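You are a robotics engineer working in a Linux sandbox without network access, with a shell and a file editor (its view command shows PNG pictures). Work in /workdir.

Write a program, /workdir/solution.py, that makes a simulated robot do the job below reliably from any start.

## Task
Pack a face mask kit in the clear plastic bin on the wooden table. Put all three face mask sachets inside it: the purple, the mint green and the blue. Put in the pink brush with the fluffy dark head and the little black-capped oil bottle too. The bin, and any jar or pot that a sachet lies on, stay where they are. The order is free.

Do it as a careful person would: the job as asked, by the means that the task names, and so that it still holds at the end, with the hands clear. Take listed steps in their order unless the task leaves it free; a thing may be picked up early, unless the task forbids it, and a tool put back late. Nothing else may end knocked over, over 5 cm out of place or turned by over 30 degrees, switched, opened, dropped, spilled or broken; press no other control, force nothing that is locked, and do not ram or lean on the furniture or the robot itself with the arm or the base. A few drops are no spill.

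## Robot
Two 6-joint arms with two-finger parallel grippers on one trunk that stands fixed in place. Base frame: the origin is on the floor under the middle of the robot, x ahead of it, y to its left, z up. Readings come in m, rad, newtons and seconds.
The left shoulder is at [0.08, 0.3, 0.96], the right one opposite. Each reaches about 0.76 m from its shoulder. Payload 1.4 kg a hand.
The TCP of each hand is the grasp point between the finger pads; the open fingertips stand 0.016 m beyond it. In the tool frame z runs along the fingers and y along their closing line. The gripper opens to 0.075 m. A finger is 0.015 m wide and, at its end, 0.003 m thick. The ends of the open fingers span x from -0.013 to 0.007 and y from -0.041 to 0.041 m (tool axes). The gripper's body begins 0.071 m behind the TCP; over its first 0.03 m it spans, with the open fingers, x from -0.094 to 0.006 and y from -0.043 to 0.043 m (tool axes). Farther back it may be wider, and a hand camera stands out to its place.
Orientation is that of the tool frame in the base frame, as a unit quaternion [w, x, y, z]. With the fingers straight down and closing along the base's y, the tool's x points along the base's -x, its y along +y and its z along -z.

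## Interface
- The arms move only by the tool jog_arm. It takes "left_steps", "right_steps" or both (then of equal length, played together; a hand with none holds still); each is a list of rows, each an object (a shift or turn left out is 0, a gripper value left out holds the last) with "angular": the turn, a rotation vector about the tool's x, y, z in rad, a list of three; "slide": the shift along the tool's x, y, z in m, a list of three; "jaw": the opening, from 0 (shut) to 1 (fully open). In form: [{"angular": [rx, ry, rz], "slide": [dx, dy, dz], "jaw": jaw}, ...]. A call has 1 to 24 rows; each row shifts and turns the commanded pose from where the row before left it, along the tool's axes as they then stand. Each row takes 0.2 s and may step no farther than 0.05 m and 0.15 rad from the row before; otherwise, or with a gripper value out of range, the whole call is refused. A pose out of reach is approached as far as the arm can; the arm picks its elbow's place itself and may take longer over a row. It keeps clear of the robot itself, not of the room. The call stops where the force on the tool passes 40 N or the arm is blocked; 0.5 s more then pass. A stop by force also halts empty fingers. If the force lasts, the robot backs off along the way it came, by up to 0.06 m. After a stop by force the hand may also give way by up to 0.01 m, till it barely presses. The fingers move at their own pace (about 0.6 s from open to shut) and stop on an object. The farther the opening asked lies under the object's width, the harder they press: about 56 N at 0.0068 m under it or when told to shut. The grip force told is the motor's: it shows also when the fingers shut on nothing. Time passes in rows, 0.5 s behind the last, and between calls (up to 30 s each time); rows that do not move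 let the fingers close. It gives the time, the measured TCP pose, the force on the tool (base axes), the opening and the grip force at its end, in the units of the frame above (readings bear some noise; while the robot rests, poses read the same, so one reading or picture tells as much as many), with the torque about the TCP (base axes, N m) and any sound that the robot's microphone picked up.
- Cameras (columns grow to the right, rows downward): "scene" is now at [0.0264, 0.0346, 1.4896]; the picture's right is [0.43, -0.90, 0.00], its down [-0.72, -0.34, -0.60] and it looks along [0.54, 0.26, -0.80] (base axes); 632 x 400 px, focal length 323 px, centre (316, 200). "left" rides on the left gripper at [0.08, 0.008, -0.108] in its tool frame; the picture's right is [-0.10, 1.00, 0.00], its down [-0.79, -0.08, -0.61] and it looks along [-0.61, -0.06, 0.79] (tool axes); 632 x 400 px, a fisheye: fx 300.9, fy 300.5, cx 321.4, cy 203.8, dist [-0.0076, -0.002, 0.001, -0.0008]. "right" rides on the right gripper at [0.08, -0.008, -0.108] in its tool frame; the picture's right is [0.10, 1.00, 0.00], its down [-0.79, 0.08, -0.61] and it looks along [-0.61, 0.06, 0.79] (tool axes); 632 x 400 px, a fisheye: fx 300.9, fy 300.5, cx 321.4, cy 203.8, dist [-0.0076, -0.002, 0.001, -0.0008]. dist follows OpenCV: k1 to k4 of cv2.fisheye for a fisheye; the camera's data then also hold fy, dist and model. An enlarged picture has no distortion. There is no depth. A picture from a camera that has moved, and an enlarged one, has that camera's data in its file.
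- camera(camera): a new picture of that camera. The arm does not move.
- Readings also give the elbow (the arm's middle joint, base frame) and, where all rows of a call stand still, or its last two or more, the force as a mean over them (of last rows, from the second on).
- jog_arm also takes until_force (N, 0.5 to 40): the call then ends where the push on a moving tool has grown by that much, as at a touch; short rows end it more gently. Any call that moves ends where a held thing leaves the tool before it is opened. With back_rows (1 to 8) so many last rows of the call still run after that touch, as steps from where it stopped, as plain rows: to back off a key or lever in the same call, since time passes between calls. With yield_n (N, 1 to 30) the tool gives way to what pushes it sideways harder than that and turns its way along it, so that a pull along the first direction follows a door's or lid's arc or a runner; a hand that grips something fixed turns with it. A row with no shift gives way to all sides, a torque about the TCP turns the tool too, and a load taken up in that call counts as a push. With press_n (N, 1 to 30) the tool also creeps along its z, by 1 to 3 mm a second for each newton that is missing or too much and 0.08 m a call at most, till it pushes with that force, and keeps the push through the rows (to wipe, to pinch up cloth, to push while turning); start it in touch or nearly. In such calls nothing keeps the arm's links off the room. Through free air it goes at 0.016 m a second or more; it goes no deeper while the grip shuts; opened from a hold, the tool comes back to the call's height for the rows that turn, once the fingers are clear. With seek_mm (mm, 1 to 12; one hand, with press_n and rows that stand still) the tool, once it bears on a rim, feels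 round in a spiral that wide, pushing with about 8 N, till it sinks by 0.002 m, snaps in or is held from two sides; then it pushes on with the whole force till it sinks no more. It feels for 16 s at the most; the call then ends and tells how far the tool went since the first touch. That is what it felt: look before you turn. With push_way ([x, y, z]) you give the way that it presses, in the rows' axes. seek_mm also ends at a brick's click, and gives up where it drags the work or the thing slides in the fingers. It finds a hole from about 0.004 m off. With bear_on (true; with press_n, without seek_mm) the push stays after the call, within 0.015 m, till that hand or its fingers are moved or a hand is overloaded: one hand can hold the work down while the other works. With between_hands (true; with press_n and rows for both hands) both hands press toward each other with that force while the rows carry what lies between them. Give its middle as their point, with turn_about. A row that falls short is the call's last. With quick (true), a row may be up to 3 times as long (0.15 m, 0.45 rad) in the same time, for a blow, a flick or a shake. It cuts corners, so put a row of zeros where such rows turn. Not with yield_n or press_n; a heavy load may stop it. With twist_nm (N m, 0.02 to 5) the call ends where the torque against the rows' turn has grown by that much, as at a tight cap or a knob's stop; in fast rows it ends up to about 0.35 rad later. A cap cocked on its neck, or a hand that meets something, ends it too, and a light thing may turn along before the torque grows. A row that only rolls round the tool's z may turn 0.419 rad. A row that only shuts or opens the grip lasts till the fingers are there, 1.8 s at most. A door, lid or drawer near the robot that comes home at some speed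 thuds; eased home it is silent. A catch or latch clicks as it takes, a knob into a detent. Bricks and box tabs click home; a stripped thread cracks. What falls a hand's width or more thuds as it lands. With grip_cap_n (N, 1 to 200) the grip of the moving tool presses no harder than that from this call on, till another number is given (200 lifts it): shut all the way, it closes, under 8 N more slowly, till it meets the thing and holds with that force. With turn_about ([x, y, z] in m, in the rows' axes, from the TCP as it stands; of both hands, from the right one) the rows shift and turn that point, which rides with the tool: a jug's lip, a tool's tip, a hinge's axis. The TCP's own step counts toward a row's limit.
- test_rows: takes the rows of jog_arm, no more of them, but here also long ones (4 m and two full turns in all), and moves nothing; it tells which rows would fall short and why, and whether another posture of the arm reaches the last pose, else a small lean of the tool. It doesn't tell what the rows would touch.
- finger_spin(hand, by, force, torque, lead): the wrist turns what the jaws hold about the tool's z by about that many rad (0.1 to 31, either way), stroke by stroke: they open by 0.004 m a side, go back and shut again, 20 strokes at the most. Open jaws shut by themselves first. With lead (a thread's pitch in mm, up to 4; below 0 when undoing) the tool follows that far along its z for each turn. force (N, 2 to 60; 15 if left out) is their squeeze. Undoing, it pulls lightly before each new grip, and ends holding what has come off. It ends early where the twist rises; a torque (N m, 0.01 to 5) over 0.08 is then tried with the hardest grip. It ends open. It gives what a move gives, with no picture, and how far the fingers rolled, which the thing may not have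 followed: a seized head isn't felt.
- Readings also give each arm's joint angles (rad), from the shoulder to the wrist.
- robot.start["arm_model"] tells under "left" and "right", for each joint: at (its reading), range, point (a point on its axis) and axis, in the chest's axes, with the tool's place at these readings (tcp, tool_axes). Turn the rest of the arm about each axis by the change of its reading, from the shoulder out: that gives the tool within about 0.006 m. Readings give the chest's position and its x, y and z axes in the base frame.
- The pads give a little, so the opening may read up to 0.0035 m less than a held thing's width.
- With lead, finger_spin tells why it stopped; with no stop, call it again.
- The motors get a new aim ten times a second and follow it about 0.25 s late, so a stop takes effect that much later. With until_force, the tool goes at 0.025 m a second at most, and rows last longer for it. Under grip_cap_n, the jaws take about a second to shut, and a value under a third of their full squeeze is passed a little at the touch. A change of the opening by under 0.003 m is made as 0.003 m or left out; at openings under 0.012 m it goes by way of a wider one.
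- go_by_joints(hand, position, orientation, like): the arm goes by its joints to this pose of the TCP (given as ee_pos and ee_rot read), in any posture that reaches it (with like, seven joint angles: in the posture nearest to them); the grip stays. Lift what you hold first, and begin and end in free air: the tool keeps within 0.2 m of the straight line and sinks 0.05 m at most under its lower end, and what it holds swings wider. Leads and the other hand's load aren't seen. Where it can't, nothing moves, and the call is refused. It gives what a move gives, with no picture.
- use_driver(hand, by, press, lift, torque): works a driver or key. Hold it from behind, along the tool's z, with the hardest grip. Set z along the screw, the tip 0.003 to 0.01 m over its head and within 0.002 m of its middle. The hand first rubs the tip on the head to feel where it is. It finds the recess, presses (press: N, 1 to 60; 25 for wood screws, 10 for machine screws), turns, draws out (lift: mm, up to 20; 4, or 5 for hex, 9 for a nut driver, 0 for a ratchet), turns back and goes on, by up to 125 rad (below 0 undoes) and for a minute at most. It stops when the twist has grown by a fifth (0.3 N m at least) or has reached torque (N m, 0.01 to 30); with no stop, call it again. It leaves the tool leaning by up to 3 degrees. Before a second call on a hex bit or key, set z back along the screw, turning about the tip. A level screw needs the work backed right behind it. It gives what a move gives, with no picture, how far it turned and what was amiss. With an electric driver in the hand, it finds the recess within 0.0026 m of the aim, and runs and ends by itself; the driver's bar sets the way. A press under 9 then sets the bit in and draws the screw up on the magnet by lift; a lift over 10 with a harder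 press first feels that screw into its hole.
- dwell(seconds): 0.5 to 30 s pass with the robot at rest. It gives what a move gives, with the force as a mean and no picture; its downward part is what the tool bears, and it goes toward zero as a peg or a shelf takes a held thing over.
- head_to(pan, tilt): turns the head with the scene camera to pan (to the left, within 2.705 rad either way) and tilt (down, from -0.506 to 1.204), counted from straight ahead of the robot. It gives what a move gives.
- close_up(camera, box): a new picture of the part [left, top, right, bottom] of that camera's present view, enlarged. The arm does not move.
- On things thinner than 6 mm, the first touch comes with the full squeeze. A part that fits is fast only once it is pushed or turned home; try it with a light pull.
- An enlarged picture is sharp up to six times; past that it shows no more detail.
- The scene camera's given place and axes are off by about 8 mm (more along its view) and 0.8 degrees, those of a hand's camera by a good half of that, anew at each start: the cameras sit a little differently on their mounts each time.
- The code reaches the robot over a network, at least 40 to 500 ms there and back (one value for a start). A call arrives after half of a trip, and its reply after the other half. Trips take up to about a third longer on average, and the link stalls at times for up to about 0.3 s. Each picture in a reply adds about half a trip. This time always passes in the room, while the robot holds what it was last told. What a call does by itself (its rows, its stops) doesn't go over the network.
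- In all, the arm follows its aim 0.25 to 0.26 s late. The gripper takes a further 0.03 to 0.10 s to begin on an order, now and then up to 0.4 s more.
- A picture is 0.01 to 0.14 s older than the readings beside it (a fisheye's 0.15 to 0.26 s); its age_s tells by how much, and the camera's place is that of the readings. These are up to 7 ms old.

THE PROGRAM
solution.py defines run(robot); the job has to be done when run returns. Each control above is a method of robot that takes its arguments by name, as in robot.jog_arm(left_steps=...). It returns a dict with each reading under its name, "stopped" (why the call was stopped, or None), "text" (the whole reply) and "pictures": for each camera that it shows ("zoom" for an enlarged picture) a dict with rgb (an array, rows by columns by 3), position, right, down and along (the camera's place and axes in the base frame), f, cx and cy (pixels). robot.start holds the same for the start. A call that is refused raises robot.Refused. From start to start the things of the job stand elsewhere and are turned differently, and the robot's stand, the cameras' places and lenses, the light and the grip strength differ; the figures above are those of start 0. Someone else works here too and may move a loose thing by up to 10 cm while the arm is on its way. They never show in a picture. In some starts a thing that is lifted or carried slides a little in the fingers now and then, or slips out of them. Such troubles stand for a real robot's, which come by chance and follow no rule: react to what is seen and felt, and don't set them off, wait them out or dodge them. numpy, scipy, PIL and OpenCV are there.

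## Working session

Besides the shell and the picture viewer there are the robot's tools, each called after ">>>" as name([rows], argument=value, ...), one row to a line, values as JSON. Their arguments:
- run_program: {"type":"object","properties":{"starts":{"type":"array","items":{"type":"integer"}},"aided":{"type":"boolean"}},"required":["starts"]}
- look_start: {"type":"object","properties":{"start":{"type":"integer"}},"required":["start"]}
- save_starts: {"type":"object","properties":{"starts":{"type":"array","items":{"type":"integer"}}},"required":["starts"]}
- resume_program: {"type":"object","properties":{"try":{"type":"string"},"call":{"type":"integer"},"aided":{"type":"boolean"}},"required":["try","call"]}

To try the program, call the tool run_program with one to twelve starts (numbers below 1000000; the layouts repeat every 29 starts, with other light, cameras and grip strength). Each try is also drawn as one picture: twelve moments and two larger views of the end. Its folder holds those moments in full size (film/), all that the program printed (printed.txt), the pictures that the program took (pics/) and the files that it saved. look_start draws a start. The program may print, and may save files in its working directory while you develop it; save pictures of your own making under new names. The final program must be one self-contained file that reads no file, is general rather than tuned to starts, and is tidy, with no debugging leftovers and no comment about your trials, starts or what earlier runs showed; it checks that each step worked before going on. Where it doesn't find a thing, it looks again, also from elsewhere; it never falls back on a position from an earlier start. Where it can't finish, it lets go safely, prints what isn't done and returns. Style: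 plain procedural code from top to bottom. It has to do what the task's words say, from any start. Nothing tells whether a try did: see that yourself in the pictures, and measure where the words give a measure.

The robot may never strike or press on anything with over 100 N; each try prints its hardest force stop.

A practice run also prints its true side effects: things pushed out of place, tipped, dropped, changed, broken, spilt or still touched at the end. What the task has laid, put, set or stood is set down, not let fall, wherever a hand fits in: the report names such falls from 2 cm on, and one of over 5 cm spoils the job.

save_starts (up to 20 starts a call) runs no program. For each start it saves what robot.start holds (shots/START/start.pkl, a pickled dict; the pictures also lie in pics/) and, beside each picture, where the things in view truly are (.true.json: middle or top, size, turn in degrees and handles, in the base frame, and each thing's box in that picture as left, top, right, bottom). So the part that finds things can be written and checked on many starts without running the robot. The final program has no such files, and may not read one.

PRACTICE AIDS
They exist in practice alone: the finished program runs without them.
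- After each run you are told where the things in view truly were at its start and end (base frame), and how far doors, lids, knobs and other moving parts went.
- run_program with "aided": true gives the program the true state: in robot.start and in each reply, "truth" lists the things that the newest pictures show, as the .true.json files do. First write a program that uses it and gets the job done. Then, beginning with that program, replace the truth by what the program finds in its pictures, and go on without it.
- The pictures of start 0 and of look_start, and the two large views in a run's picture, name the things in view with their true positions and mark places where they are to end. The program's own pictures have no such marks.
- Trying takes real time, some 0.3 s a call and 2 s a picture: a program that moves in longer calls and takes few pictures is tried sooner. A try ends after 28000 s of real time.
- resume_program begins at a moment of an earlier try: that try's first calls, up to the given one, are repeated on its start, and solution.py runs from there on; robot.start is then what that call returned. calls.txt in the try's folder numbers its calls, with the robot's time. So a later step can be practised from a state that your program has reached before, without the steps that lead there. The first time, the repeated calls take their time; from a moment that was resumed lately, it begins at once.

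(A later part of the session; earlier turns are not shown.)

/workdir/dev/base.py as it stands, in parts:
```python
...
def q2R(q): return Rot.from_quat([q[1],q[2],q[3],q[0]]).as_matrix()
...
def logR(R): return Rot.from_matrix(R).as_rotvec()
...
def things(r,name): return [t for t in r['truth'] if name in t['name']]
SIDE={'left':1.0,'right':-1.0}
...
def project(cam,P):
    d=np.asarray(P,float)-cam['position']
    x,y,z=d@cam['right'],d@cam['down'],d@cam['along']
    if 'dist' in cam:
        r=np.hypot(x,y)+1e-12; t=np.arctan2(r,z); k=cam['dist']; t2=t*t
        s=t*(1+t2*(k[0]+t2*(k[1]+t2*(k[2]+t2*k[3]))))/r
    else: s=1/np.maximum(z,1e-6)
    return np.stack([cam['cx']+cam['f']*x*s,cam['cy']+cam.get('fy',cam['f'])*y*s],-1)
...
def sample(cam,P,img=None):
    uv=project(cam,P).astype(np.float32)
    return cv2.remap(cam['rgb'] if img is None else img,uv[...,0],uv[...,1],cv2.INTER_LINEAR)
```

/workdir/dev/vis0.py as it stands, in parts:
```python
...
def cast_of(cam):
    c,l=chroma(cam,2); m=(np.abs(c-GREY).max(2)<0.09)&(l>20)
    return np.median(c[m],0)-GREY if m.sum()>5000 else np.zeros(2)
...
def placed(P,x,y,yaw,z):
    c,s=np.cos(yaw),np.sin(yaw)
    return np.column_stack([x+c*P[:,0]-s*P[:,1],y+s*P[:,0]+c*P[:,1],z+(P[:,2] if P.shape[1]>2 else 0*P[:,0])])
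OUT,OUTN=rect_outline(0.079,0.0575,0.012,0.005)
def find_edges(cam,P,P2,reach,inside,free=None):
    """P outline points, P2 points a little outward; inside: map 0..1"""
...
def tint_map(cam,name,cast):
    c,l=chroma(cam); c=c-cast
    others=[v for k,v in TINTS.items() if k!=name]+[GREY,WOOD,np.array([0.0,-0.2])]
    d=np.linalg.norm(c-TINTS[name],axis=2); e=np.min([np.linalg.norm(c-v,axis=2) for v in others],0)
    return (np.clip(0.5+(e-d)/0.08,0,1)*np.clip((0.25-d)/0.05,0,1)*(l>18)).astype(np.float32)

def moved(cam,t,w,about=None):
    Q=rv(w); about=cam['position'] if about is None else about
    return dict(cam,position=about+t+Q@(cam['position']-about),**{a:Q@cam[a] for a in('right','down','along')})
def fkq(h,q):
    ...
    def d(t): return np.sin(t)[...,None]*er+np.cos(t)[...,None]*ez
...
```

```bash
cd /workdir; cat > t5.py <<'E'
exec(open('dev/base.py').read());exec(open('dev/vis0.py').read())
import sys
def camR(c): return np.column_stack([c['right'],c['down'],c['along']])
FREE=np.full((400,632),255,np.uint8)
cv2.fillPoly(FREE,[np.array([[225,150],[255,150],[262,305],[380,305],[385,150],[415,150],[550,295],[550,400],[95,400],[95,285]])],0)
FREE[np.hypot(*(np.indices((400,632))-np.array([204,321])[:,None,None]))>315]=0
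def outline(s,grow=0): return placed(OUT+grow*OUTN,*s)
def locate(c,SA,cast,p):
    maps={k:tint_map(c,k,cast) for k in SA}; x=np.zeros(6); best=[]
    g=np.stack(np.meshgrid(np.linspace(-.07,.07,8),np.linspace(-.05,.05,6)),-1).reshape(-1,2)
    fm={k:np.where(FREE>0,m-0.5,0).astype(np.float32) for k,m in maps.items()}
    for a in np.arange(-.13,.131,.013):
        for b in np.arange(-.13,.131,.013):
            w=a*c['right']+b*c['down']; c2=moved(c,0,w,p)
            best.append((sum(sample(c2,placed(g,*s)[None],fm[k]).sum()-sample(c2,outline(s,0.008)[None,::2],fm[k]+0.5*(FREE>0)).sum() for k,s in SA.items()),a,b))
    _,a,b=max(best); x[3:]=a*c['right']+b*c['down']
    for reach in (12,6,3,2):
        c2=moved(c,x[:3],x[3:],p); D=[]
        for k,s in SA.items():
            P=outline(s); hit,n,ok=find_edges(c2,P,outline(s,0.002),reach,maps[k],FREE)
            if ok.sum()>15: D.append((P[ok],hit[ok],n[ok]))
        if not D: return None
        P,hit,n=map(np.vstack,zip(*D))
        f=least_squares(lambda x:np.r_[((project(moved(c,x[:3],x[3:],p),P)-hit)*n).sum(1),x[:3]/0.03,x[3:]/0.15],x,loss='cauchy',f_scale=max(reach/4,0.7),x_scale=[.01]*3+[.05]*3); x=f.x
    return x,P,hit,n,np.median(np.abs(f.fun))
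if __name__=='__main__':
  ALL={}
  for run in sys.argv[1:]:
    log=pickle.load(open(f'runs/{run}/log.pkl','rb'))
    T=sorted([t['centre'] for t in things(log[1][1],'sachet')],key=lambda c:c[1])
    SA={k:(t[0],t[1],0,t[2]+0.0005) for k,t in zip(('purple','mint','blue'),T)}
    for h,r in log:
        if h not in SIDE: continue
        c=r['pictures'][h]; p=np.array(r[h+'_ee_pos']); R=q2R(r[h+'_ee_rot']); q=np.delete(r[h+'_joint angles'],2)
        o=locate(c,SA,cast_of(c),p)
        if o is None: print('none'); continue
        ALL.setdefault((run,h),[]).append(({k:v for k,v in c.items() if k!='rgb'},p,R,q)+o)
        if run==sys.argv[1]: print(h[0],len(o[1]),'res %.2f'%o[4],'dp',(o[0][:3]*1e3).round(0),'w',np.degrees(o[0][3:]).round(1),'q',q.round(1))
  pickle.dump(ALL,open('cal.pkl','wb'))
E
python3 t5.py 006_start1 006_start2 006_start6
cat > t6.py <<'E'
exec(open('dev/base.py').read());exec(open('dev/vis0.py').read())
ALL=pickle.load(open('cal.pkl','rb'))
def grav(h,q):
    o=[]
    for i in range(6):
        e=np.zeros(6);e[i]=1e-4
        def U(q):
            p,R=fkq(h,q); return (p+R@[-0.044,0,-0.12])[2]
        o.append(-(U(q+e)-U(q-e))/2e-4)
    return np.array(o)
sig=np.array([.06]*6+[.004]*3+[.008]*3+[.02]*3+[.3]*6+[.01]*6+[.03]*6+[.02]*3)
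for (run,h),D in ALL.items():
    G=[grav(h,d[3]) for d in D]
    for name,act in (('j+t',list(range(15))),('j+t+grav',list(range(21))),('j+t+play',list(range(15))+list(range(21,27))),('j+t+gain',list(range(15))+list(range(27,33)))):
      def cam(x,d,g):
        c,p,R,q=d[:4]; a,A=fkq(h,q); b,B=fkq(h,q+x[:6]+x[15:21]*g+x[21:27]*np.tanh(g/0.01)+x[27:33]*(q-[0,.4,1.6,.5,1.57,0]))
        c=moved(c,R@x[6:9],R@x[9:12]); return moved(c,b-a+x[12:15],logR(B@A.T),p)
      def res(y):
        x=np.zeros(len(sig));x[act]=y*sig[act]
        return np.concatenate([((project(cam(x,d,g),d[5][::2])-d[6][::2])*d[7][::2]).sum(1) for d,g in zip(D,G)]+[y])
      s=least_squares(res,np.zeros(len(act)),loss='soft_l1',f_scale=2); s=least_squares(res,s.x,loss='cauchy',f_scale=1)
      x=np.zeros(len(sig));x[act]=s.x*sig[act]
      print(run[4:],h[0],name,'res %.2f %.2f'%tuple(np.percentile(np.abs(s.fun),[50,90])),'dq',np.degrees(x[:6]).round(1),'m',(x[6:9]*1e3).round(1),'t',(x[12:15]*1e3).round(0),x[act[15:]].round(3))
E
python3 t6.py
```

```text
r 81 res 0.07 dp [3. 4. 0.] w [ 1.2 -2.7  0.3] q [0.3 0.7 0.9 1.2 1.5 1. ]
r 92 res 0.08 dp [3. 4. 1.] w [ 1.2 -2.3  0.5] q [0.5 0.8 0.8 1.3 1.7 1.6]
r 92 res 0.09 dp [-1.  3. 10.] w [ 0.5 -2.2  0.9] q [0.6 0.2 1.9 0.  2.  1.7]
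r 130 res 0.08 dp [-0.  6. -4.] w [ 1.7 -1.6  0.7] q [ 0.7  0.9  0.7  1.   2.1 -0.2]
r 121 res 0.14 dp [-1.  7. -3.] w [ 1.8 -1.6  0.8] q [ 0.7  0.6  1.3  0.7  2.1 -0.4]
r 92 res 0.10 dp [-2.  8. -3.] w [ 1.6 -1.6  1.3] q [ 0.7  0.6  1.4  0.5  2.1 -0.4]
r 215 res 0.13 dp [-4.  6.  0.] w [ 1.5 -2.4  0.9] q [ 0.4  0.7  0.9  1.1  1.3 -1.2]
r 194 res 0.13 dp [-4.  7.  1.] w [ 1.3 -2.9  0.8] q [ 0.3  0.8  0.7  1.1  1.2 -0.9]
r 107 res 0.08 dp [-4.  5. -4.] w [ 1.7 -1.8  0.8] q [ 0.6  0.5  1.3  0.8  1.8 -1.4]
r 114 res 0.08 dp [-3. -2. -5.] w [ 2.  -0.6  0.3] q [ 0.8  0.7  1.3  0.9  2.3 -1.9]
r 175 res 0.16 dp [-5.  5.  4.] w [ 0.8 -2.2  1.4] q [ 0.5  0.3  2.  -0.1  1.5 -1.5]
r 257 res 0.13 dp [-8.  5.  7.] w [ 0.4 -2.7  1.2] q [ 0.3  0.3  2.1 -0.4  1.  -1.8]
r 236 res 0.10 dp [-9.  4.  6.] w [ 0.6 -3.   1. ] q [ 0.2  0.5  1.7 -0.   0.7 -1.9]
r 190 res 0.17 dp [-4.  4.  4.] w [ 0.7 -1.8  1.2] q [ 0.7  0.3  2.1 -0.5  2.  -1.6]
l 173 res 0.26 dp [-6.  3.  5.] w [-0.1 -2.8 -0.4] q [-0.5  0.4  1.5  0.8  1.3 -0.3]
l 99 res 0.24 dp [-8.  0.  6.] w [-0.8 -1.6 -0.9] q [ 0.1  0.7  1.2  0.3  2.  -1.2]
l 80 res 0.12 dp [-5. -2.  7.] w [-0.8 -0.5 -0.6] q [ 0.7  0.6  1.2  0.6  1.8 -1.8]
l 166 res 0.25 dp [-5.  4.  6.] w [-0.8 -2.4 -0.6] q [-0.2  0.8  0.7  1.2  1.2 -1.4]
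l 204 res 0.18 dp [-9.  1.  9.] w [-0.1 -2.2 -0.9] q [-0.3 -0.2  2.4 -0.1  1.3 -1.7]
l 202 res 0.14 dp [-10.   3.  11.] w [ 0.1 -2.1 -0.6] q [-0.2 -0.2  2.4 -0.1  1.3 -1.9]
l 180 res 0.14 dp [-1. -1.  5.] w [-0.8 -2.8 -0.3] q [-0.2  0.6  1.   1.3  1.8  1. ]
l 169 res 0.14 dp [-4.  1.  8.] w [-0.2 -2.7 -0.4] q [-0.2  0.8  0.7  1.   1.6  1.1]
l 138 res 0.16 dp [-6.  1. 10.] w [ 0.  -2.5 -0.5] q [-0.3  0.7  1.1  0.6  1.2  1.5]
l 128 res 0.12 dp [-0.  1.  8.] w [-0.2 -2.7 -0.3] q [-0.3  0.4  1.4  1.2  1.6  1.9]
l 144 res 0.15 dp [-6. -1. 10.] w [-0.4 -2.3 -0.7] q [-0.   0.5  1.2  0.6  2.   1.8]
l 86 res 0.15 dp [-9. -2. 10.] w [-0.6 -2.  -0.5] q [ 0.5  0.5  1.7 -0.1  1.7  1.6]
l 120 res 0.15 dp [-11.   0.  11.] w [ 0.2 -2.3 -0.4] q [-0.4  0.4  1.8 -0.2  1.2  1.6]
l 124 res 0.16 dp [-6.  0. 11.] w [ 0.3 -2.5 -0.5] q [-0.5  0.1  2.   0.3  1.3  1.5]
start1 r j+t res 0.43 1.27 dq [-0.4  0.5  0.5 -3.1 -1.  -0.7] m [-0.3  3.2  7.5] t [-12.  -1.   9.] []
start1 r j+t+grav res 0.37 1.11 dq [-0.4  0.6 -1.  -3.2 -1.1 -0.8] m [-1.   3.1  8.3] t [-15.  -2.   8.] [-0.     0.008  0.044  0.075 -0.067  0.039]
start1 r j+t+play res 0.40 1.24 dq [-0.4  0.6  0.3 -3.2 -1.  -0.7] m [-0.5  3.   7. ] t [-13.  -1.   8.] [-0.     0.     0.     0.002 -0.002  0.006]
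start1 r j+t+gain res 0.36 1.07 dq [-0.3  0.6  0.  -2.9 -1.1 -0.5] m [-1.2  3.9  7.9] t [-14.  -2.   7.] [-0.003 -0.005 -0.008 -0.01  -0.001  0.004]
start1 l j+t res 0.61 1.93 dq [-0.3 -0.   0.  -2.  -1.1 -0.1] m [ 2.8 -0.5 -4.1] t [-9.  1.  1.] []
start1 l j+t+grav res 0.52 1.47 dq [-0.3 -2.1  1.6 -2.3 -1.1 -0.2] m [ 2.1 -0.4 -3. ] t [-7.  1. -3.] [ 0.     0.044 -0.044  0.068  0.088 -0.048]
start1 l j+t+play res 0.55 1.84 dq [-0.3  0.1 -0.2 -2.1 -1.  -0.2] m [ 3.3 -0.2 -4.7] t [-9.  0. -1.] [ 0.     0.    -0.     0.001 -0.003 -0.55 ]
start1 l j+t+gain res 0.50 1.52 dq [-0.3 -0.8  0.6 -2.2 -1.1 -0.1] m [ 2.1  0.2 -3. ] t [-8.  1. -2.] [-0.003  0.002 -0.005 -0.005 -0.002 -0.002]
start2 r j+t res 0.44 2.21 dq [-0.3  0.2  0.8 -1.6 -1.2  0.2] m [-2.7 -1.9 -2.9] t [-3. -1.  7.] []
start2 r j+t+grav res 0.41 1.86 dq [-0.2 -2.6  2.3 -1.5 -1.3  0.3] m [-2.5 -1.6 -2.5] t [ 1. -2.  3.] [ 0.     0.066 -0.04   0.068  0.209 -0.007]
start2 r j+t+play res 0.48 1.92 dq [-0.3  0.1  1.  -2.  -1.3  0.2] m [-2.4 -1.6 -2.2] t [-3. -2.  8.] [ 0.     0.     0.     0.004  0.002 -0.001]
start2 r j+t+gain res 0.34 2.11 dq [-0.5 -2.4  3.2 -1.7 -1.3 -0.1] m [-3.1 -2.2 -5.8] t [ 7.  0. -1.] [ 0.006  0.003 -0.015 -0.004 -0.006 -0.002]
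start2 l j+t res 0.41 1.47 dq [-0.3  0.5 -0.5 -2.8 -0.2  1.4] m [-1.1  4.2 -5.4] t [-15.  -1.   2.] []
start2 l j+t+grav res 0.32 1.50 dq [-0.3 -0.4 -0.3 -2.9 -0.2  1.3] m [-1.2  4.2 -2. ] t [-17.  -0.   1.] [ 0.     0.018 -0.01   0.109  0.062 -0.016]
start2 l j+t+play res 0.34 1.54 dq [-0.3  0.5 -0.8 -2.9 -0.2  1.4] m [-1.5  4.2 -4.6] t [-17.  -0.   1.] [ 0.     0.    -0.     0.007 -0.002 -0.   ]
start2 l j+t+gain res 0.35 1.15 dq [-0.   0.6 -1.  -2.6 -0.1  1.4] m [-1.8  3.4 -4.9] t [-17.   0.  -0.] [-0.016 -0.005 -0.004 -0.004 -0.008  0.001]
start6 r j+t res 0.48 1.79 dq [-0.5 -0.3  1.2 -1.2 -1.3 -2.9] m [-3.7  3.  -0.3] t [-1.  2.  4.] []
start6 r j+t+grav res 0.41 1.57 dq [-0.6 -4.1  3.5 -0.7 -1.4 -3. ] m [-4.6  2.5 -0.6] t [ 5.  4. -6.] [ 0.     0.081 -0.09   0.119  0.099  0.007]
start6 r j+t+play res 0.47 1.78 dq [-0.6 -0.3  1.2 -3.5 -1.3 -3. ] m [-3.9  2.9  0.5] t [-2.  2.  5.] [ 0.    -0.     0.001  0.04   0.001  0.002]
start6 r j+t+gain res 0.42 1.20 dq [-0.4 -1.7  1.9 -0.8 -1.5 -3. ] m [-5.5  2.8 -1.9] t [ 4.  3. -4.] [-0.014 -0.017 -0.024 -0.015 -0.008  0.   ]
start6 l j+t res 0.74 1.90 dq [-0.1  0.3 -0.   5.5 -0.3 -0.6] m [-4.6 -0.6  6.6] t [21. -1. -1.] []
start6 l j+t+grav res 0.50 1.73 dq [-0.1 -1.8  1.5  6.  -0.2 -0.5] m [-4.9 -1.   7. ] t [ 22.  -1. -11.] [-0.     0.047 -0.125  0.234 -0.047 -0.048]
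start6 l j+t+play res 0.46 1.82 dq [ 0.   0.5 -1.4  4.3 -0.2 -0.5] m [-5.  -0.5  6.1] t [18. -1. -8.] [ 0.     0.    -0.001  0.037 -0.005 -0.636]
start6 l j+t+gain res 0.47 1.77 dq [-0.1 -1.1 -0.9  7.4 -0.3 -0.5] m [-4.9 -0.9  7. ] t [ 24.  -1. -15.] [ 0.003  0.013 -0.003 -0.011  0.002 -0.002]
```

```bash
cd /workdir; cat > t7.py <<'E'
exec(open('dev/base.py').read());exec(open('dev/vis0.py').read())
def outline(s,grow=0): return placed(OUT+grow*OUTN,*s)
out=[];out2=[]
for run in ('006_start1','006_start2','006_start6'):
    log=pickle.load(open(f'runs/{run}/log.pkl','rb'))
    TT=log[1][1]; T=sorted([t['centre'] for t in things(TT,'sachet')],key=lambda c:c[1]); cast=cast_of(TT['pictures']['scene'])
    Z=[log[2+i][1]['pictures']['zoom'] for i in range(3)]; N=('purple','mint','blue')
    M=[tint_map(c,k,cast) for c,k in zip(Z,N)]
    for mode in('true','free'):
      x=np.zeros(15)
      def S(x,i): return (T[i][0]+x[6+3*i],T[i][1]+x[7+3*i],x[8+3*i],T[i][2]+0.0005)
      sig=np.array([.005,.005,.008,.01,.01,.01]+([.0005,.0005,.005] if mode=='true' else [1,1,1])*3)
      for reach in(30,10,3,2):
        D=[find_edges(moved(Z[i],x[:3],x[3:6]),outline(S(x,i)),outline(S(x,i),.002),reach,M[i]) for i in range(3)]
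        f=least_squares(lambda y:np.concatenate([((project(moved(Z[i],(y*sig)[:3],(y*sig)[3:6]),outline(S(y*sig,i)))-D[i][0])*D[i][1]).sum(1)[D[i][2]] for i in range(3)]+[y*0.3]),x/sig,loss='soft_l1',f_scale=max(reach/4,.5)); x=f.x*sig
      print(run,mode,len(f.fun),np.percentile(np.abs(f.fun),[50,90]).round(2),(x[:3]*1e3).round(1),np.degrees(x[3:6]).round(2),(x[6:].reshape(3,3)*[1e3,1e3,57.3]).round(1).tolist())
      if mode=='true': X=x.copy()
    def ortho(c,t,z,hx,hy,res,rot):
        u,v=np.meshgrid(np.arange(-hx,hx,res),np.arange(hy,-hy,-res)); P=placed(np.column_stack([u.ravel(),v.ravel()]),*t['centre'][:2],np.radians(t['yaw'])+rot,z).reshape(*u.shape,3)
        im=sample(moved(c,X[:3],X[3:6]),P); im=np.clip(im*(150/np.median(im[...,1])),0,255).astype(np.uint8)[...,::-1].copy()
        for a in np.arange(-0.12,0.121,0.01):
            L=10 if round(a*100)%5 else 20
            cv2.line(im,(int((a+hx)/res),0),(int((a+hx)/res),L),(0,0,255));cv2.line(im,(0,int((a+hy)/res)),(L,int((a+hy)/res)),(0,0,255))
        return im
    b=things(TT,'bin')[0]; c=log[5][1]['pictures']['zoom']
    out.append(np.vstack([ortho(c,b,z,0.125,0.095,0.0005,np.pi/2) for z in(0.875,0.801)]+[ortho(log[6][1]['pictures']['zoom'],things(TT,'brush')[0],0.811,0.1,0.036,0.0004,0)]))
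cv2.imwrite('m.png',np.hstack(out))
E
python3 t7.py
```

```text
006_start1 true 291 [0.09 0.32] [-0.4  2.1  3.8] [0.15 0.05 0.11] [[0.0, 0.7, 0.1], [-0.2, -0.3, 0.0], [0.2, -0.3, -0.0]]
006_start1 free 291 [0.08 0.3 ] [0.  0.  3.7] [0.15 0.05 0.  ] [[0.3, -2.5, -0.0], [0.8, -3.7, -0.1], [1.4, -3.4, -0.1]]
006_start2 true 291 [0.07 0.21] [10.3 -0.2 -6.1] [-0.2   0.35  0.22] [[-0.0, 0.6, -0.1], [-0.2, -0.2, -0.0], [0.1, -0.3, -0.0]]
006_start2 free 291 [0.07 0.2 ] [ 0.   0.  -6.2] [-0.2   0.35  0.  ] [[-11.3, -1.1, -0.3], [-9.9, -2.4, -0.2], [-9.4, -1.8, -0.2]]
006_start6 true 291 [0.1  0.34] [-0.3  7.   0.7] [0.32 0.66 0.13] [[0.1, 0.7, -0.0], [-0.3, -0.3, -0.0], [0.2, -0.4, -0.0]]
006_start6 free 291 [0.09 0.33] [0.  0.  0.6] [0.32 0.66 0.  ] [[0.0, -7.5, -0.1], [0.5, -8.7, -0.1], [1.1, -8.4, -0.1]]
```

View /workdir/m.png

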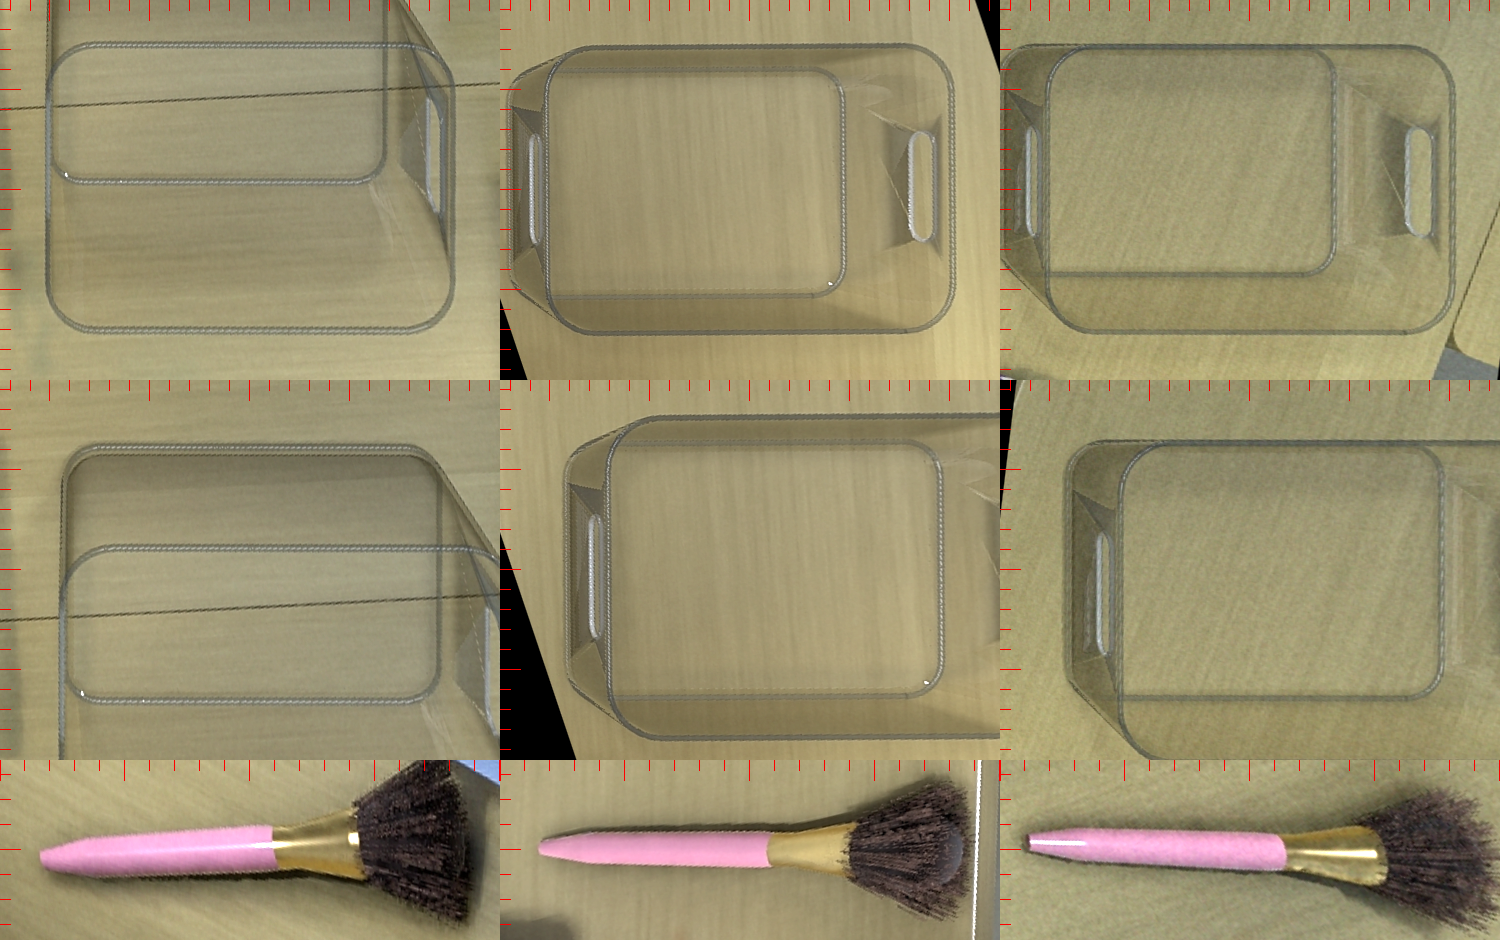

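```bash
cd /workdir; mkdir -p src; cat > src/10_head.py <<'E'
"""Pack three face mask sachets, a brush and an oil bottle into the clear bin.

The head camera and both arms are first calibrated on the sachets, whose size is known.
Each sachet is pinched by an overhanging end and draped onto the bin's floor; the brush
is laid on the sachets and the bottle is stood beside it.
"""
import itertools

import cv2
import numpy as np
from scipy.optimize import least_squares, minimize
from scipy.spatial.transform import Rotation

# The things of the job (m).
TABLE = 0.8
SACHET_HALF = (0.079, 0.0575)
SACHET_THICK = 0.005
SACHET_HEIGHTS = (0.856, 0.898)          # lying on a jar, on the pot
SUPPORT_RADIUS = 0.037
BIN_RIM = (0.1012, 0.0718, 0.023)        # half length, half width, corner radius
BIN_FOOT = (0.0942, 0.0638, 0.016)
BIN_TOP = 0.875
BIN_FLOOR = 0.803
BRUSH_HALF = 0.0865
BOTTLE_RADIUS = 0.016
BOTTLE_HEIGHT = 0.083

# The arms (m, rad).
SIDE = {"left": 1.0, "right": -1.0}
LIMITS = np.array([[-2.583, 3.019], [-1.536, 2.059], [0.42, 3.054],
                   [-1.536, 1.536], [0.035, 3.107], [-2.059, 2.059]])
UPPER_ARM, FOREARM, ELBOW_BEND, WRIST, TOOL_Z, TOOL_X = 0.2639, 0.2523, 0.2404, 0.074, 0.1663, 0.0439
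PARK = {"left": np.array([-1.3, -0.3, 2.0, 0.6, 1.57, 0.0]),
        "right": np.array([-0.5, -0.3, 2.0, 0.6, 1.57, 0.0])}
FULL_GAP = 0.075
UP = np.array([0.0, 0.0, 1.0])

# What is known of the robot and the table while the job runs.
S = {}


class Failed(Exception):
    """A step did not work."""


E
cat > src/20_geom.py <<'E'
# ---------------------------------------------------------------- geometry

def rot(vector):
    return Rotation.from_rotvec(vector).as_matrix()


def rotvec(matrix):
    return Rotation.from_matrix(matrix).as_rotvec()


def heading(yaw):
    return np.stack([np.cos(yaw), np.sin(yaw), 0.0 * np.asarray(yaw)], -1)


def frame(yaw, pitch=0.0):
    """Axes (ahead, left, up) of a direction that dips by pitch."""
    ahead = heading(yaw) * np.cos(pitch) - UP * np.sin(pitch)
    left = heading(yaw + np.pi / 2)
    return np.column_stack([ahead, left, heading(yaw) * np.sin(pitch) + UP * np.cos(pitch)])


def placed(points, x, y, yaw, z):
    """Points of a flat shape, laid at a place on a level plane."""
    c, s = np.cos(yaw), np.sin(yaw)
    u, v = points[..., 0], points[..., 1]
    return np.stack([x + c * u - s * v, y + s * u + c * v, z + 0.0 * u], -1)


def local(points, x, y, yaw):
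    c, s = np.cos(yaw), np.sin(yaw)
    u, v = points[..., 0] - x, points[..., 1] - y
    return c * u + s * v, c * v - s * u


def outline(half_x, half_y, corner, step=0.005):
    """Points on the straight sides of a rounded rectangle, and their outward normals."""
    points, normals = [], []
    for k, (c, s) in enumerate([(1, 0), (0, 1), (-1, 0), (0, -1)]):
        out, along = (half_y, half_x - corner) if k % 2 else (half_x, half_y - corner)
        t = np.linspace(-along, along, int(2 * along / step) + 1)
        points.append(np.column_stack([out * c - t * s, out * s + t * c]))
        normals.append(np.tile([float(c), float(s)], (len(t), 1)))
    return np.vstack(points), np.vstack(normals)


def rect_distance(u, v, half_x, half_y, corner):
    a, b = np.abs(u) - half_x + corner, np.abs(v) - half_y + corner
    return np.hypot(np.maximum(a, 0), np.maximum(b, 0)) + np.minimum(np.maximum(a, b), 0) - corner


def prism_distance(side, height):
    return np.hypot(np.maximum(side, 0), np.maximum(height, 0)) + np.minimum(np.maximum(side, height), 0)


def segment_distance(points, a, b):
    t = np.clip(((points - a) * (b - a)).sum(-1) / ((b - a) ** 2).sum(-1), 0, 1)
    return np.linalg.norm(points - a - t[..., None] * (b - a), axis=-1)


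# ---------------------------------------------------------------- kinematics

def shoulder(hand):
    return np.array([0.06, 0.3 * SIDE[hand], 0.96])


def chain(hand, q):
    """TCP, tool axes, elbow, wrist and the wrist's yaw axis at joint angles q."""
    side, q = SIDE[hand], np.asarray(q, float)
    out, across = heading(-side * q[..., 0]), heading(np.pi / 2 - side * q[..., 0])

    def link(angle):
        return np.sin(angle)[..., None] * out + np.cos(angle)[..., None] * UP

    elbow = shoulder(hand) + 0.02 * out + UPPER_ARM * link(q[..., 1])
    wrist = elbow + FOREARM * link(q[..., 1] + q[..., 2] - ELBOW_BEND)
    dip = q[..., 1] + q[..., 2] + q[..., 3]
    yaw, roll = (side * (q[..., 4] - np.pi / 2))[..., None], (-side * q[..., 5])[..., None]
    axis = link(dip + np.pi / 2)
    z = np.cos(yaw) * link(dip) + np.sin(yaw) * across
    x = np.cos(roll) * axis + np.sin(roll) * np.cross(z, axis)
    tcp = wrist + WRIST * link(dip) + TOOL_Z * z + TOOL_X * x
    return tcp, np.stack([x, np.cross(z, x), z], -1), elbow, wrist, axis


def true_pose(hand, q):
    """Where the tool really is when the joints read q."""
    fix = S["arm_fix"][hand]
    tcp, axes = chain(hand, q + fix[:6])[:2]
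    return tcp + fix[6:9], axes


def solve(hand, tcp, axes):
    """Joint readings that put the tool really at a pose, and their least distance from a limit."""
    side, fix = SIDE[hand], S["arm_fix"][hand]
    x, z = axes[..., 0], axes[..., 2]
    w = tcp - fix[6:9] - TOOL_Z * z - TOOL_X * x - shoulder(hand)
    turn = np.arctan2(w[..., 1], w[..., 0])
    out, across = heading(turn), heading(turn + np.pi / 2)
    dip = np.arctan2((z * out).sum(-1), z[..., 2])
    r = np.hypot(w[..., 0], w[..., 1]) - 0.02 - WRIST * np.sin(dip)
    h = w[..., 2] - WRIST * np.cos(dip)
    stretch = (r * r + h * h - UPPER_ARM ** 2 - FOREARM ** 2) / (2 * UPPER_ARM * FOREARM)
    bend = np.arccos(np.clip(stretch, -1, 1))
    lift = np.arctan2(r, h) - np.arctan2(FOREARM * np.sin(bend), UPPER_ARM + FOREARM * np.cos(bend))
    pitch = (dip - lift - bend - ELBOW_BEND + np.pi) % (2 * np.pi) - np.pi
    axis = np.cos(dip)[..., None] * out - np.sin(dip)[..., None] * UP
    roll = np.arctan2((np.cross(axis, x) * z).sum(-1), (axis * x).sum(-1))
    yaw = np.arcsin(np.clip((z * across).sum(-1), -1, 1))
    q = np.stack([-side * turn, lift, bend + ELBOW_BEND, pitch, np.pi / 2 + side * yaw, -side * roll], -1) - fix[:6]
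    margin = np.minimum(q - LIMITS[:, 0], LIMITS[:, 1] - q).min(-1)
    return q, np.minimum(margin, np.where(np.abs(stretch) > 1, -1.0, 9.0))


# ---------------------------------------------------------------- clearance

def hand_spheres(gap):
    """The gripper as spheres (x, y, z, radius) in the tool frame."""
    depth = [-0.068, -0.056, -0.047, -0.037, -0.017, 0.0, 0.014]
    width = [-0.098, -0.098, -0.07, -0.054, -0.033, -0.018, -0.008]
    thick = [0.028, 0.028, 0.024, 0.019, 0.008, 0.005, 0.003]
    spheres = []
    for z in np.linspace(-0.066, 0.014, 11):
        far = np.interp(z, depth, width)
        for x, s in itertools.product(np.linspace(far, 0.007, int((0.007 - far) / 0.02) + 2), (1, -1)):
            spheres.append([x, s * (gap / 2 + np.interp(z, depth, thick)), z, 0.0])
    for x, y in itertools.product(np.linspace(-0.088, -0.007, 6), (-0.036, 0.0, 0.036)):
        spheres.append([x, y, -0.084, 0.014])
    spheres += [[-0.045, 0, z, 0.032] for z in (-0.11, -0.13, -0.15, -0.17)]
    spheres += [[x, 0, -0.13, 0.009] for x in (0.0, 0.02, 0.04, 0.06)]
    return np.array(spheres + [[-0.09, 0, -0.108, 0.016], [0.08, 0, -0.122, 0.023]])


def obstacle_distance(points, skip=()):
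    """Distance of points from the table and the things on it."""
    z = points[..., 2]
    distance = z - TABLE
    for name, thing in S["things"].items():
        if name in skip:
            continue
        if name == "bin":
            u, v = local(points, *thing)
            taper = 0.1 * np.clip(BIN_TOP - z, 0, None)
            d = prism_distance(np.abs(rect_distance(u, v, *BIN_RIM) + taper) - 0.002, z - BIN_TOP)
        elif name == "brush" or name == "bottle":
            d = np.min([segment_distance(points, a, b) - r for a, b, r in capsules(name, thing)], 0)
        elif name.endswith("support"):
            side = np.hypot(points[..., 0] - thing[0], points[..., 1] - thing[1]) - SUPPORT_RADIUS
            d = prism_distance(side, z - thing[2])
        else:
            side = rect_distance(*local(points, *thing[:3]), *SACHET_HALF, 0.003)
            d = prism_distance(side, np.abs(z - thing[3]) - 0.003)
        distance = np.minimum(distance, d)
    return distance


def capsules(name, thing):
    """The brush or the bottle, given by its middle and its axis, as capsules."""
    middle, axis = thing
    if name == "brush":
        return [(middle - 0.08 * axis, middle + 0.04 * axis, 0.008),
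                (middle + 0.05 * axis, middle + 0.072 * axis, 0.017)]
    return [(middle - 0.028 * axis, middle + 0.028 * axis, BOTTLE_RADIUS)]


def clearance(hand, q, gap, skip=(), tips_free=False):
    """Least distance of the arm from the things, the table and itself, for each row of q."""
    fix = S["arm_fix"][hand]
    tcp, axes, elbow, wrist, axis = chain(hand, q + fix[:6])
    spheres = hand_spheres(gap)
    if tips_free:
        spheres = spheres[spheres[:, 2] < -0.005]
    points = tcp[..., None, :] + np.einsum("...ij,kj->...ki", axes, spheres[:, :3])
    knuckle = tcp - TOOL_Z * axes[..., 2] - TOOL_X * axes[..., 0]
    links = np.stack([knuckle - 0.04 * axis, (knuckle + wrist) / 2, wrist, (2 * wrist + elbow) / 3], -2)
    radii = np.r_[spheres[:, 3], 0.038, 0.04, 0.048, 0.042]
    room = (obstacle_distance(np.concatenate([points, links], -2) + fix[6:9], skip) - radii).min(-1)
    foot = shoulder(hand)
    own = np.minimum(segment_distance(points[..., -12:, :], foot, elbow[..., None, :]) - 0.05,
                     segment_distance(points[..., -12:, :], foot, foot - 0.12 * UP) - 0.07)
    return np.minimum(room, (own - spheres[-12:, 3]).min(-1))


def rate(hand, tcp, axes, gap, skip=(), tips_free=False):
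    """For candidate paths (one a row): their least clearance and least joint margin."""
    q, margin = solve(hand, tcp, axes)
    margin = margin.min(1)
    margin[np.abs(np.diff(q, axis=1)).max((1, 2), initial=0) > 1.2] = -1
    room = np.full(len(q), -1.0)
    good = np.flatnonzero(margin > 0.02)
    for part in np.array_split(good, len(good) // 100 + 1):
        if len(part):
            room[part] = clearance(hand, q[part], gap, skip, tips_free).min(1)
    return room, margin


def tightness(room, margin):
    """The cost of a small clearance or joint margin."""
    cost = 3 * np.clip(1 - room / 0.014, 0, None) ** 2 + 1.5 * np.clip(1 - margin / 0.2, 0, None) ** 2
    return np.where((room > 0.002) & (margin > 0.02), cost, np.inf)


E
cat > src/50_plan.py <<'E'
# ---------------------------------------------------------------- planning for sachets

PINCH_DEPTH = 0.013      # from the sachet's edge to the TCP
PINCH_GAP = 0.034
RELEASE_GAP = 0.016
FREE_LENGTH = 2 * SACHET_HALF[0] - PINCH_DEPTH


def pinch_axes(skew, sign):
    """Tool axes in the frame (along, across, face) of the sachet's held end."""
    z = heading(skew)
    return np.column_stack([np.cross(sign * UP, z), sign * UP, z])


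def hanging(pitch):
    """Points (ahead, up) along a sachet that hangs from a pinch of this pitch."""
    t = (np.arange(8) + 0.5) / 8
    angle = pitch + (np.pi / 2 - pitch) * 0.47 * (1 - (1 - t) ** 3)
    return np.cumsum(np.column_stack([np.cos(angle), -np.sin(angle)]), 0) * FREE_LENGTH / 8


def pick_path(sachet, end, pitch, grip):
    """Tool poses: above, before the edge, at the pinch, peeling off, lifted."""
    skew, sign, offset = grip
    level = frame(sachet[2] + end)
    axes = frame(sachet[2] + end, pitch) @ pinch_axes(skew, sign)
    pinch = np.array([sachet[0], sachet[1], sachet[3]]) + level @ [PINCH_DEPTH - SACHET_HALF[0], offset, 0.002]
    back = -0.048 * level @ heading(skew / 2)
    lifted = 0.018 * level[:, 0] + (0.025 - hanging(pitch)[-1, 1]) * UP
    tcp = pinch + np.array([back + 0.085 * UP, back, 0 * back, 0.006 * level[:, 0] + 0.05 * UP, lifted])
    return tcp, np.array([axes] * len(tcp))


def lay_path(end, flip, first_pitch, last_pitch, height, grip):
    """Tool poses: over the bin, far end down on the floor, draping (3), drawn out."""
    skew, sign, offset = grip
    x, y, yaw = S["things"]["bin"]
    floor = BIN_FLOOR + SACHET_THICK * (len(S["packed"]) + 0.5)
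    tip = hanging(first_pitch)[-1]
    first = np.array([0.074 - tip[0], floor - tip[1]])
    last = np.array([-0.052 + 0.5 * (height - 0.035), floor + height])
    steps = [(first + [-0.01, 0.91 - floor], first_pitch), (first, first_pitch)]
    for t in (1 / 3, 2 / 3, 1.0):
        along = np.array([np.sin(t * np.pi / 2), t])
        steps.append((first + (last - first) * along, first_pitch + (last_pitch - first_pitch) * t))
    steps.append((last + [-0.006, 0.06], last_pitch))
    held = np.diag([1.0, flip, flip])
    tcp = np.array([[x, y, 0] + frame(yaw + end) @ [u, flip * offset, z] for (u, z), _ in steps])
    return tcp, np.array([frame(yaw + end, pitch) @ held @ pinch_axes(skew, sign) for _, pitch in steps])


def best_lay(hand, grip):
    """The cheapest way to lay a sachet in this grip: its cost and its parameters."""
    ways = list(itertools.product((0, np.pi), (1, -1), np.radians([30, 50]),
                                  np.radians([55, 66, 77]), (0.032, 0.044, 0.056)))
    tcp, axes = map(np.array, zip(*[lay_path(*way, grip) for way in ways]))
    cost = tightness(*rate(hand, tcp, axes, RELEASE_GAP, skip=S["packed"]))
    cost += [1.5 * (flip < 0) + 0.3 * (first < 0.7) + 40 * (height - 0.032) + 0.3 * abs(last - 1.15)
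             for _, flip, first, last, height in ways]
    return cost.min(), ways[cost.argmin()]


def plan_sachet(name):
    """The hand, the grip and the way of picking with which a sachet is best taken and laid."""
    sachet = S["things"][name]
    grips = list(itertools.product(np.radians([-45, -30, -15, 0, 15, 30, 45]), (1, -1),
                                   (-0.03, -0.015, 0.0, 0.015, 0.03)))
    picks = list(itertools.product((0, np.pi), np.radians([13, 19, 25, 31])))
    tcp, axes = map(np.array, zip(*[pick_path(sachet, *pick, grip) for grip in grips for pick in picks]))
    effort = np.array([(skew / 0.7) ** 2 + 0.5 * (offset / 0.03) ** 2 + 1.2 * ((pitch - 0.22) / 0.3) ** 2
                       for skew, _, offset in grips for _, pitch in picks])
    options = []
    for hand in SIDE:
        room, margin = rate(hand, tcp, axes, PINCH_GAP, skip=(name, name + " support"))
        cost = (tightness(room, margin) + effort).reshape(len(grips), -1)
        options += [(row.min(), hand, grip, picks[row.argmin()]) for grip, row in zip(grips, cost)]
    best = (np.inf, None, None, None)
    for cost, hand, grip, pick in sorted(options, key=lambda option: option[0]):
        if cost >= best[0]:
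            break
        best = min(best, (cost + best_lay(hand, grip)[0], hand, grip, pick), key=lambda option: option[0])
    return best


E
cat > dev/layouts.py <<'E'
import json,numpy as np
def layout(s):
    T={}
    for c in ['scene','left','right']:
        for t in json.load(open(f'/workdir/shots/{s}/pics/000_{c}.true.json'))['things']: T[(t['name'],tuple(t['centre']))]=t
    return from_truth(list(T.values()))
def from_truth(T):
    th={}
    P=min([t['centre'] for t in T if 'sachet' in t['name']],key=lambda c:c[1])
    for n,o in(('purple',(0,0,0.856)),('blue',(-0.08,0.46,0.856)),('mint',(0.1,0.41,0.898))):
        th[n]=np.array([P[0]+o[0],P[1]+o[1],0,o[2]]); th[n+' support']=np.array([P[0]+o[0],P[1]+o[1],o[2]-0.003])
    for t in T:
        c=t['centre']; a=np.radians(t.get('yaw',0))
        if 'bin' in t['name']: th['bin']=np.array([c[0],c[1],a+np.pi/2])
        if 'brush' in t['name']: th['brush']=(np.array([c[0],c[1],0.81]),np.array([np.cos(a),np.sin(a),0.07]))
        if 'bottle' in t['name']: th['bottle']=(np.array([c[0],c[1],0.8415]),np.array([0,0,1.]))
    return th
E
cat > t8.py <<'E'
import glob,time,sys
for f in sorted(glob.glob('src/*.py')): exec(open(f).read())
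exec(open('dev/layouts.py').read())
for s in range(29):
    S.update(things=layout(s),packed=[],arm_fix={h:np.zeros(15) for h in SIDE}); o=f'{s:2d}'; t=time.time()
    for n in('blue','mint','purple'):
        c,h,g,p=plan_sachet(n)
        if h is None: o+=f' | {n} NONE'
        else:
            lc,w=best_lay(h,g); o+=f' | {h[0]} {c-lc:.1f}+{lc:.1f} sk{np.degrees(g[0]):.0f} s{g[1]} o{g[2]*1e3:.0f} p{np.degrees(p[1]):.0f} f{w[1]} {np.degrees(w[2]):.0f}>{np.degrees(w[3]):.0f} h{w[4]*1e3:.0f}'
        S['packed'].append(n); del S['things'][n]
    print(o,'%.1fs'%(time.time()-t),flush=True)
E
python3 t8.py
```

```text
 0 | l 0.3+0.5 sk-15 s1 o0 p19 f1 50>77 h44 | l 0.0+0.5 sk0 s1 o0 p13 f1 50>77 h44 | l 0.7+0.6 sk0 s1 o-15 p25 f1 50>77 h44 11.6s
 1 | l 1.4+0.9 sk30 s-1 o-15 p25 f1 30>77 h44 | l 0.6+0.8 sk30 s-1 o0 p13 f1 30>77 h44 | r 1.9+4.9 sk45 s-1 o-30 p19 f-1 30>55 h56 19.2s
 2 | r 0.1+0.5 sk15 s-1 o0 p13 f1 50>77 h44 | l 0.0+0.5 sk0 s1 o0 p13 f1 50>77 h44 | r 0.7+2.1 sk0 s1 o-15 p25 f-1 50>77 h44 5.8s
 3 | l 0.8+0.5 sk15 s-1 o0 p25 f1 50>77 h44 | l 0.1+0.5 sk15 s-1 o0 p13 f1 50>77 h44 | l 0.9+2.4 sk0 s1 o0 p19 f-1 30>66 h44 7.9s
 4 | l 1.7+0.6 sk30 s-1 o-15 p25 f1 50>77 h44 | l 0.6+0.5 sk30 s-1 o0 p13 f1 50>77 h44 | r 1.0+1.3 sk0 s1 o0 p19 f1 30>55 h56 10.9s
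 5 | l 0.3+0.5 sk0 s-1 o-15 p19 f1 50>77 h44 | l 0.0+0.5 sk0 s-1 o0 p13 f1 50>77 h44 | l 0.7+0.6 sk0 s1 o-15 p25 f1 50>77 h44 11.1s
 6 | l 0.9+0.5 sk0 s1 o15 p25 f1 50>77 h44 | l 0.0+0.6 sk0 s1 o0 p13 f1 50>77 h44 | r 0.7+0.6 sk0 s1 o-15 p25 f1 50>77 h44 14.6s
 7 | l 1.5+0.5 sk-15 s1 o0 p19 f1 50>77 h44 | l 0.0+0.5 sk0 s1 o0 p13 f1 50>77 h44 | l 0.7+0.6 sk0 s1 o-15 p25 f1 50>77 h44 6.9s
 8 | l 0.3+0.5 sk0 s-1 o-15 p19 f1 50>77 h44 | l 0.0+0.5 sk0 s1 o0 p13 f1 50>77 h44 | l 0.7+0.6 sk0 s1 o-15 p25 f1 50>77 h44 11.2s
 9 | l 0.2+0.7 sk-15 s1 o0 p13 f1 50>77 h44 | l 0.0+0.5 sk0 s-1 o0 p13 f1 50>77 h44 | l 0.7+0.6 sk0 s1 o-15 p25 f1 50>77 h44 7.4s
10 | r 0.7+0.6 sk30 s-1 o-15 p13 f1 50>77 h44 | l 0.1+0.5 sk-15 s1 o0 p13 f1 50>77 h44 | r 0.7+0.6 sk0 s1 o-15 p25 f1 50>77 h44 9.5s
11 | l 0.6+0.5 sk15 s-1 o15 p19 f1 50>77 h44 | l 0.1+0.5 sk15 s-1 o0 p13 f1 50>77 h44 | l 1.4+2.2 sk-15 s1 o-30 p25 f-1 50>77 h44 8.1s
12 | l 1.5+0.6 sk30 s-1 o0 p13 f1 50>77 h44 | l 0.4+0.9 sk15 s-1 o15 p19 f1 50>77 h44 | r 1.4+1.0 sk-15 s1 o-30 p25 f1 30>66 h44 13.7s
13 | l 1.6+1.1 sk-30 s1 o-30 p13 f1 30>77 h44 | l 0.7+0.5 sk-30 s1 o15 p13 f1 50>77 h44 | r 1.9+4.9 sk45 s-1 o-30 p19 f-1 30>55 h56 14.3s
14 | l 1.3+0.9 sk30 s-1 o-15 p25 f1 30>77 h44 | l 0.7+0.8 sk30 s-1 o-15 p13 f1 30>77 h44 | r 1.9+5.0 sk45 s-1 o-30 p19 f-1 30>55 h56 11.9s
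15 | l 0.8+0.6 sk-30 s1 o-15 p13 f1 50>77 h44 | l 0.7+0.5 sk-30 s1 o15 p13 f1 50>77 h44 | r 1.9+3.2 sk45 s-1 o-30 p19 f-1 30>66 h56 12.9s
16 | l 0.4+0.7 sk0 s-1 o0 p19 f1 50>77 h44 | l 0.0+0.5 sk0 s-1 o0 p13 f1 50>77 h44 | r 0.8+0.6 sk0 s1 o-15 p25 f1 50>77 h44 10.3s
17 | l 2.0+0.6 sk-30 s1 o15 p25 f1 50>77 h44 | l 0.1+0.5 sk0 s1 o15 p13 f1 50>77 h44 | l 0.9+0.5 sk0 s1 o0 p19 f1 50>77 h44 12.4s
18 | l 0.4+0.6 sk-15 s1 o0 p19 f1 50>77 h44 | l 0.3+0.5 sk-15 s1 o15 p13 f1 50>77 h44 | r 0.9+0.9 sk0 s1 o0 p19 f1 30>66 h44 14.2s
19 | r 0.8+0.5 sk15 s-1 o-15 p19 f1 50>77 h44 | l 0.1+1.1 sk0 s-1 o-15 p13 f1 30>66 h44 | r 1.8+1.0 sk45 s-1 o-30 p13 f1 50>77 h56 22.8s
20 | l 0.9+0.5 sk0 s1 o15 p25 f1 50>77 h44 | l 0.0+0.5 sk0 s1 o0 p13 f1 50>77 h44 | l 0.7+0.6 sk0 s1 o-15 p25 f1 50>77 h44 14.2s
21 | l 1.7+0.5 sk-15 s1 o30 p25 f1 50>77 h44 | l 0.3+0.5 sk-15 s1 o15 p13 f1 50>77 h44 | r 0.7+0.6 sk0 s1 o-15 p25 f1 50>77 h44 14.1s
22 | l 0.3+0.5 sk-15 s1 o15 p13 f1 50>77 h44 | l 0.0+0.5 sk0 s1 o0 p13 f1 50>77 h44 | l 0.7+0.6 sk0 s1 o-15 p25 f1 50>77 h44 10.4s
23 | l 0.9+0.6 sk15 s-1 o15 p25 f1 50>77 h44 | l 0.1+0.5 sk15 s-1 o0 p13 f1 50>77 h44 | l 0.9+2.8 sk0 s1 o0 p19 f-1 30>55 h56 13.9s
24 | l 0.9+0.6 sk30 s-1 o0 p19 f1 50>77 h44 | l 0.6+0.5 sk30 s-1 o0 p13 f1 50>77 h44 | r 0.7+0.6 sk0 s1 o-15 p25 f1 50>77 h44 10.6s
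25 | l 1.8+0.5 sk15 s-1 o-15 p25 f1 50>77 h44 | l 0.1+0.5 sk15 s-1 o0 p13 f1 50>77 h44 | r 1.9+1.0 sk45 s-1 o-30 p19 f1 50>77 h56 9.5s
26 | l 1.3+0.6 sk30 s-1 o-15 p25 f1 50>77 h44 | l 0.9+0.5 sk-30 s1 o15 p19 f1 50>77 h44 | purple NONE 9.0s
27 | l 1.9+1.0 sk45 s-1 o0 p25 f1 50>77 h44 | l 0.7+0.5 sk-30 s1 o15 p13 f1 50>77 h44 | r 0.7+3.6 sk0 s1 o-15 p25 f-1 30>55 h56 17.4s
28 | l 0.3+0.5 sk-15 s1 o15 p13 f1 50>77 h44 | l 0.1+0.5 sk-15 s1 o0 p13 f1 50>77 h44 | r 0.9+0.9 sk0 s1 o0 p19 f1 30>66 h44 8.1s
```

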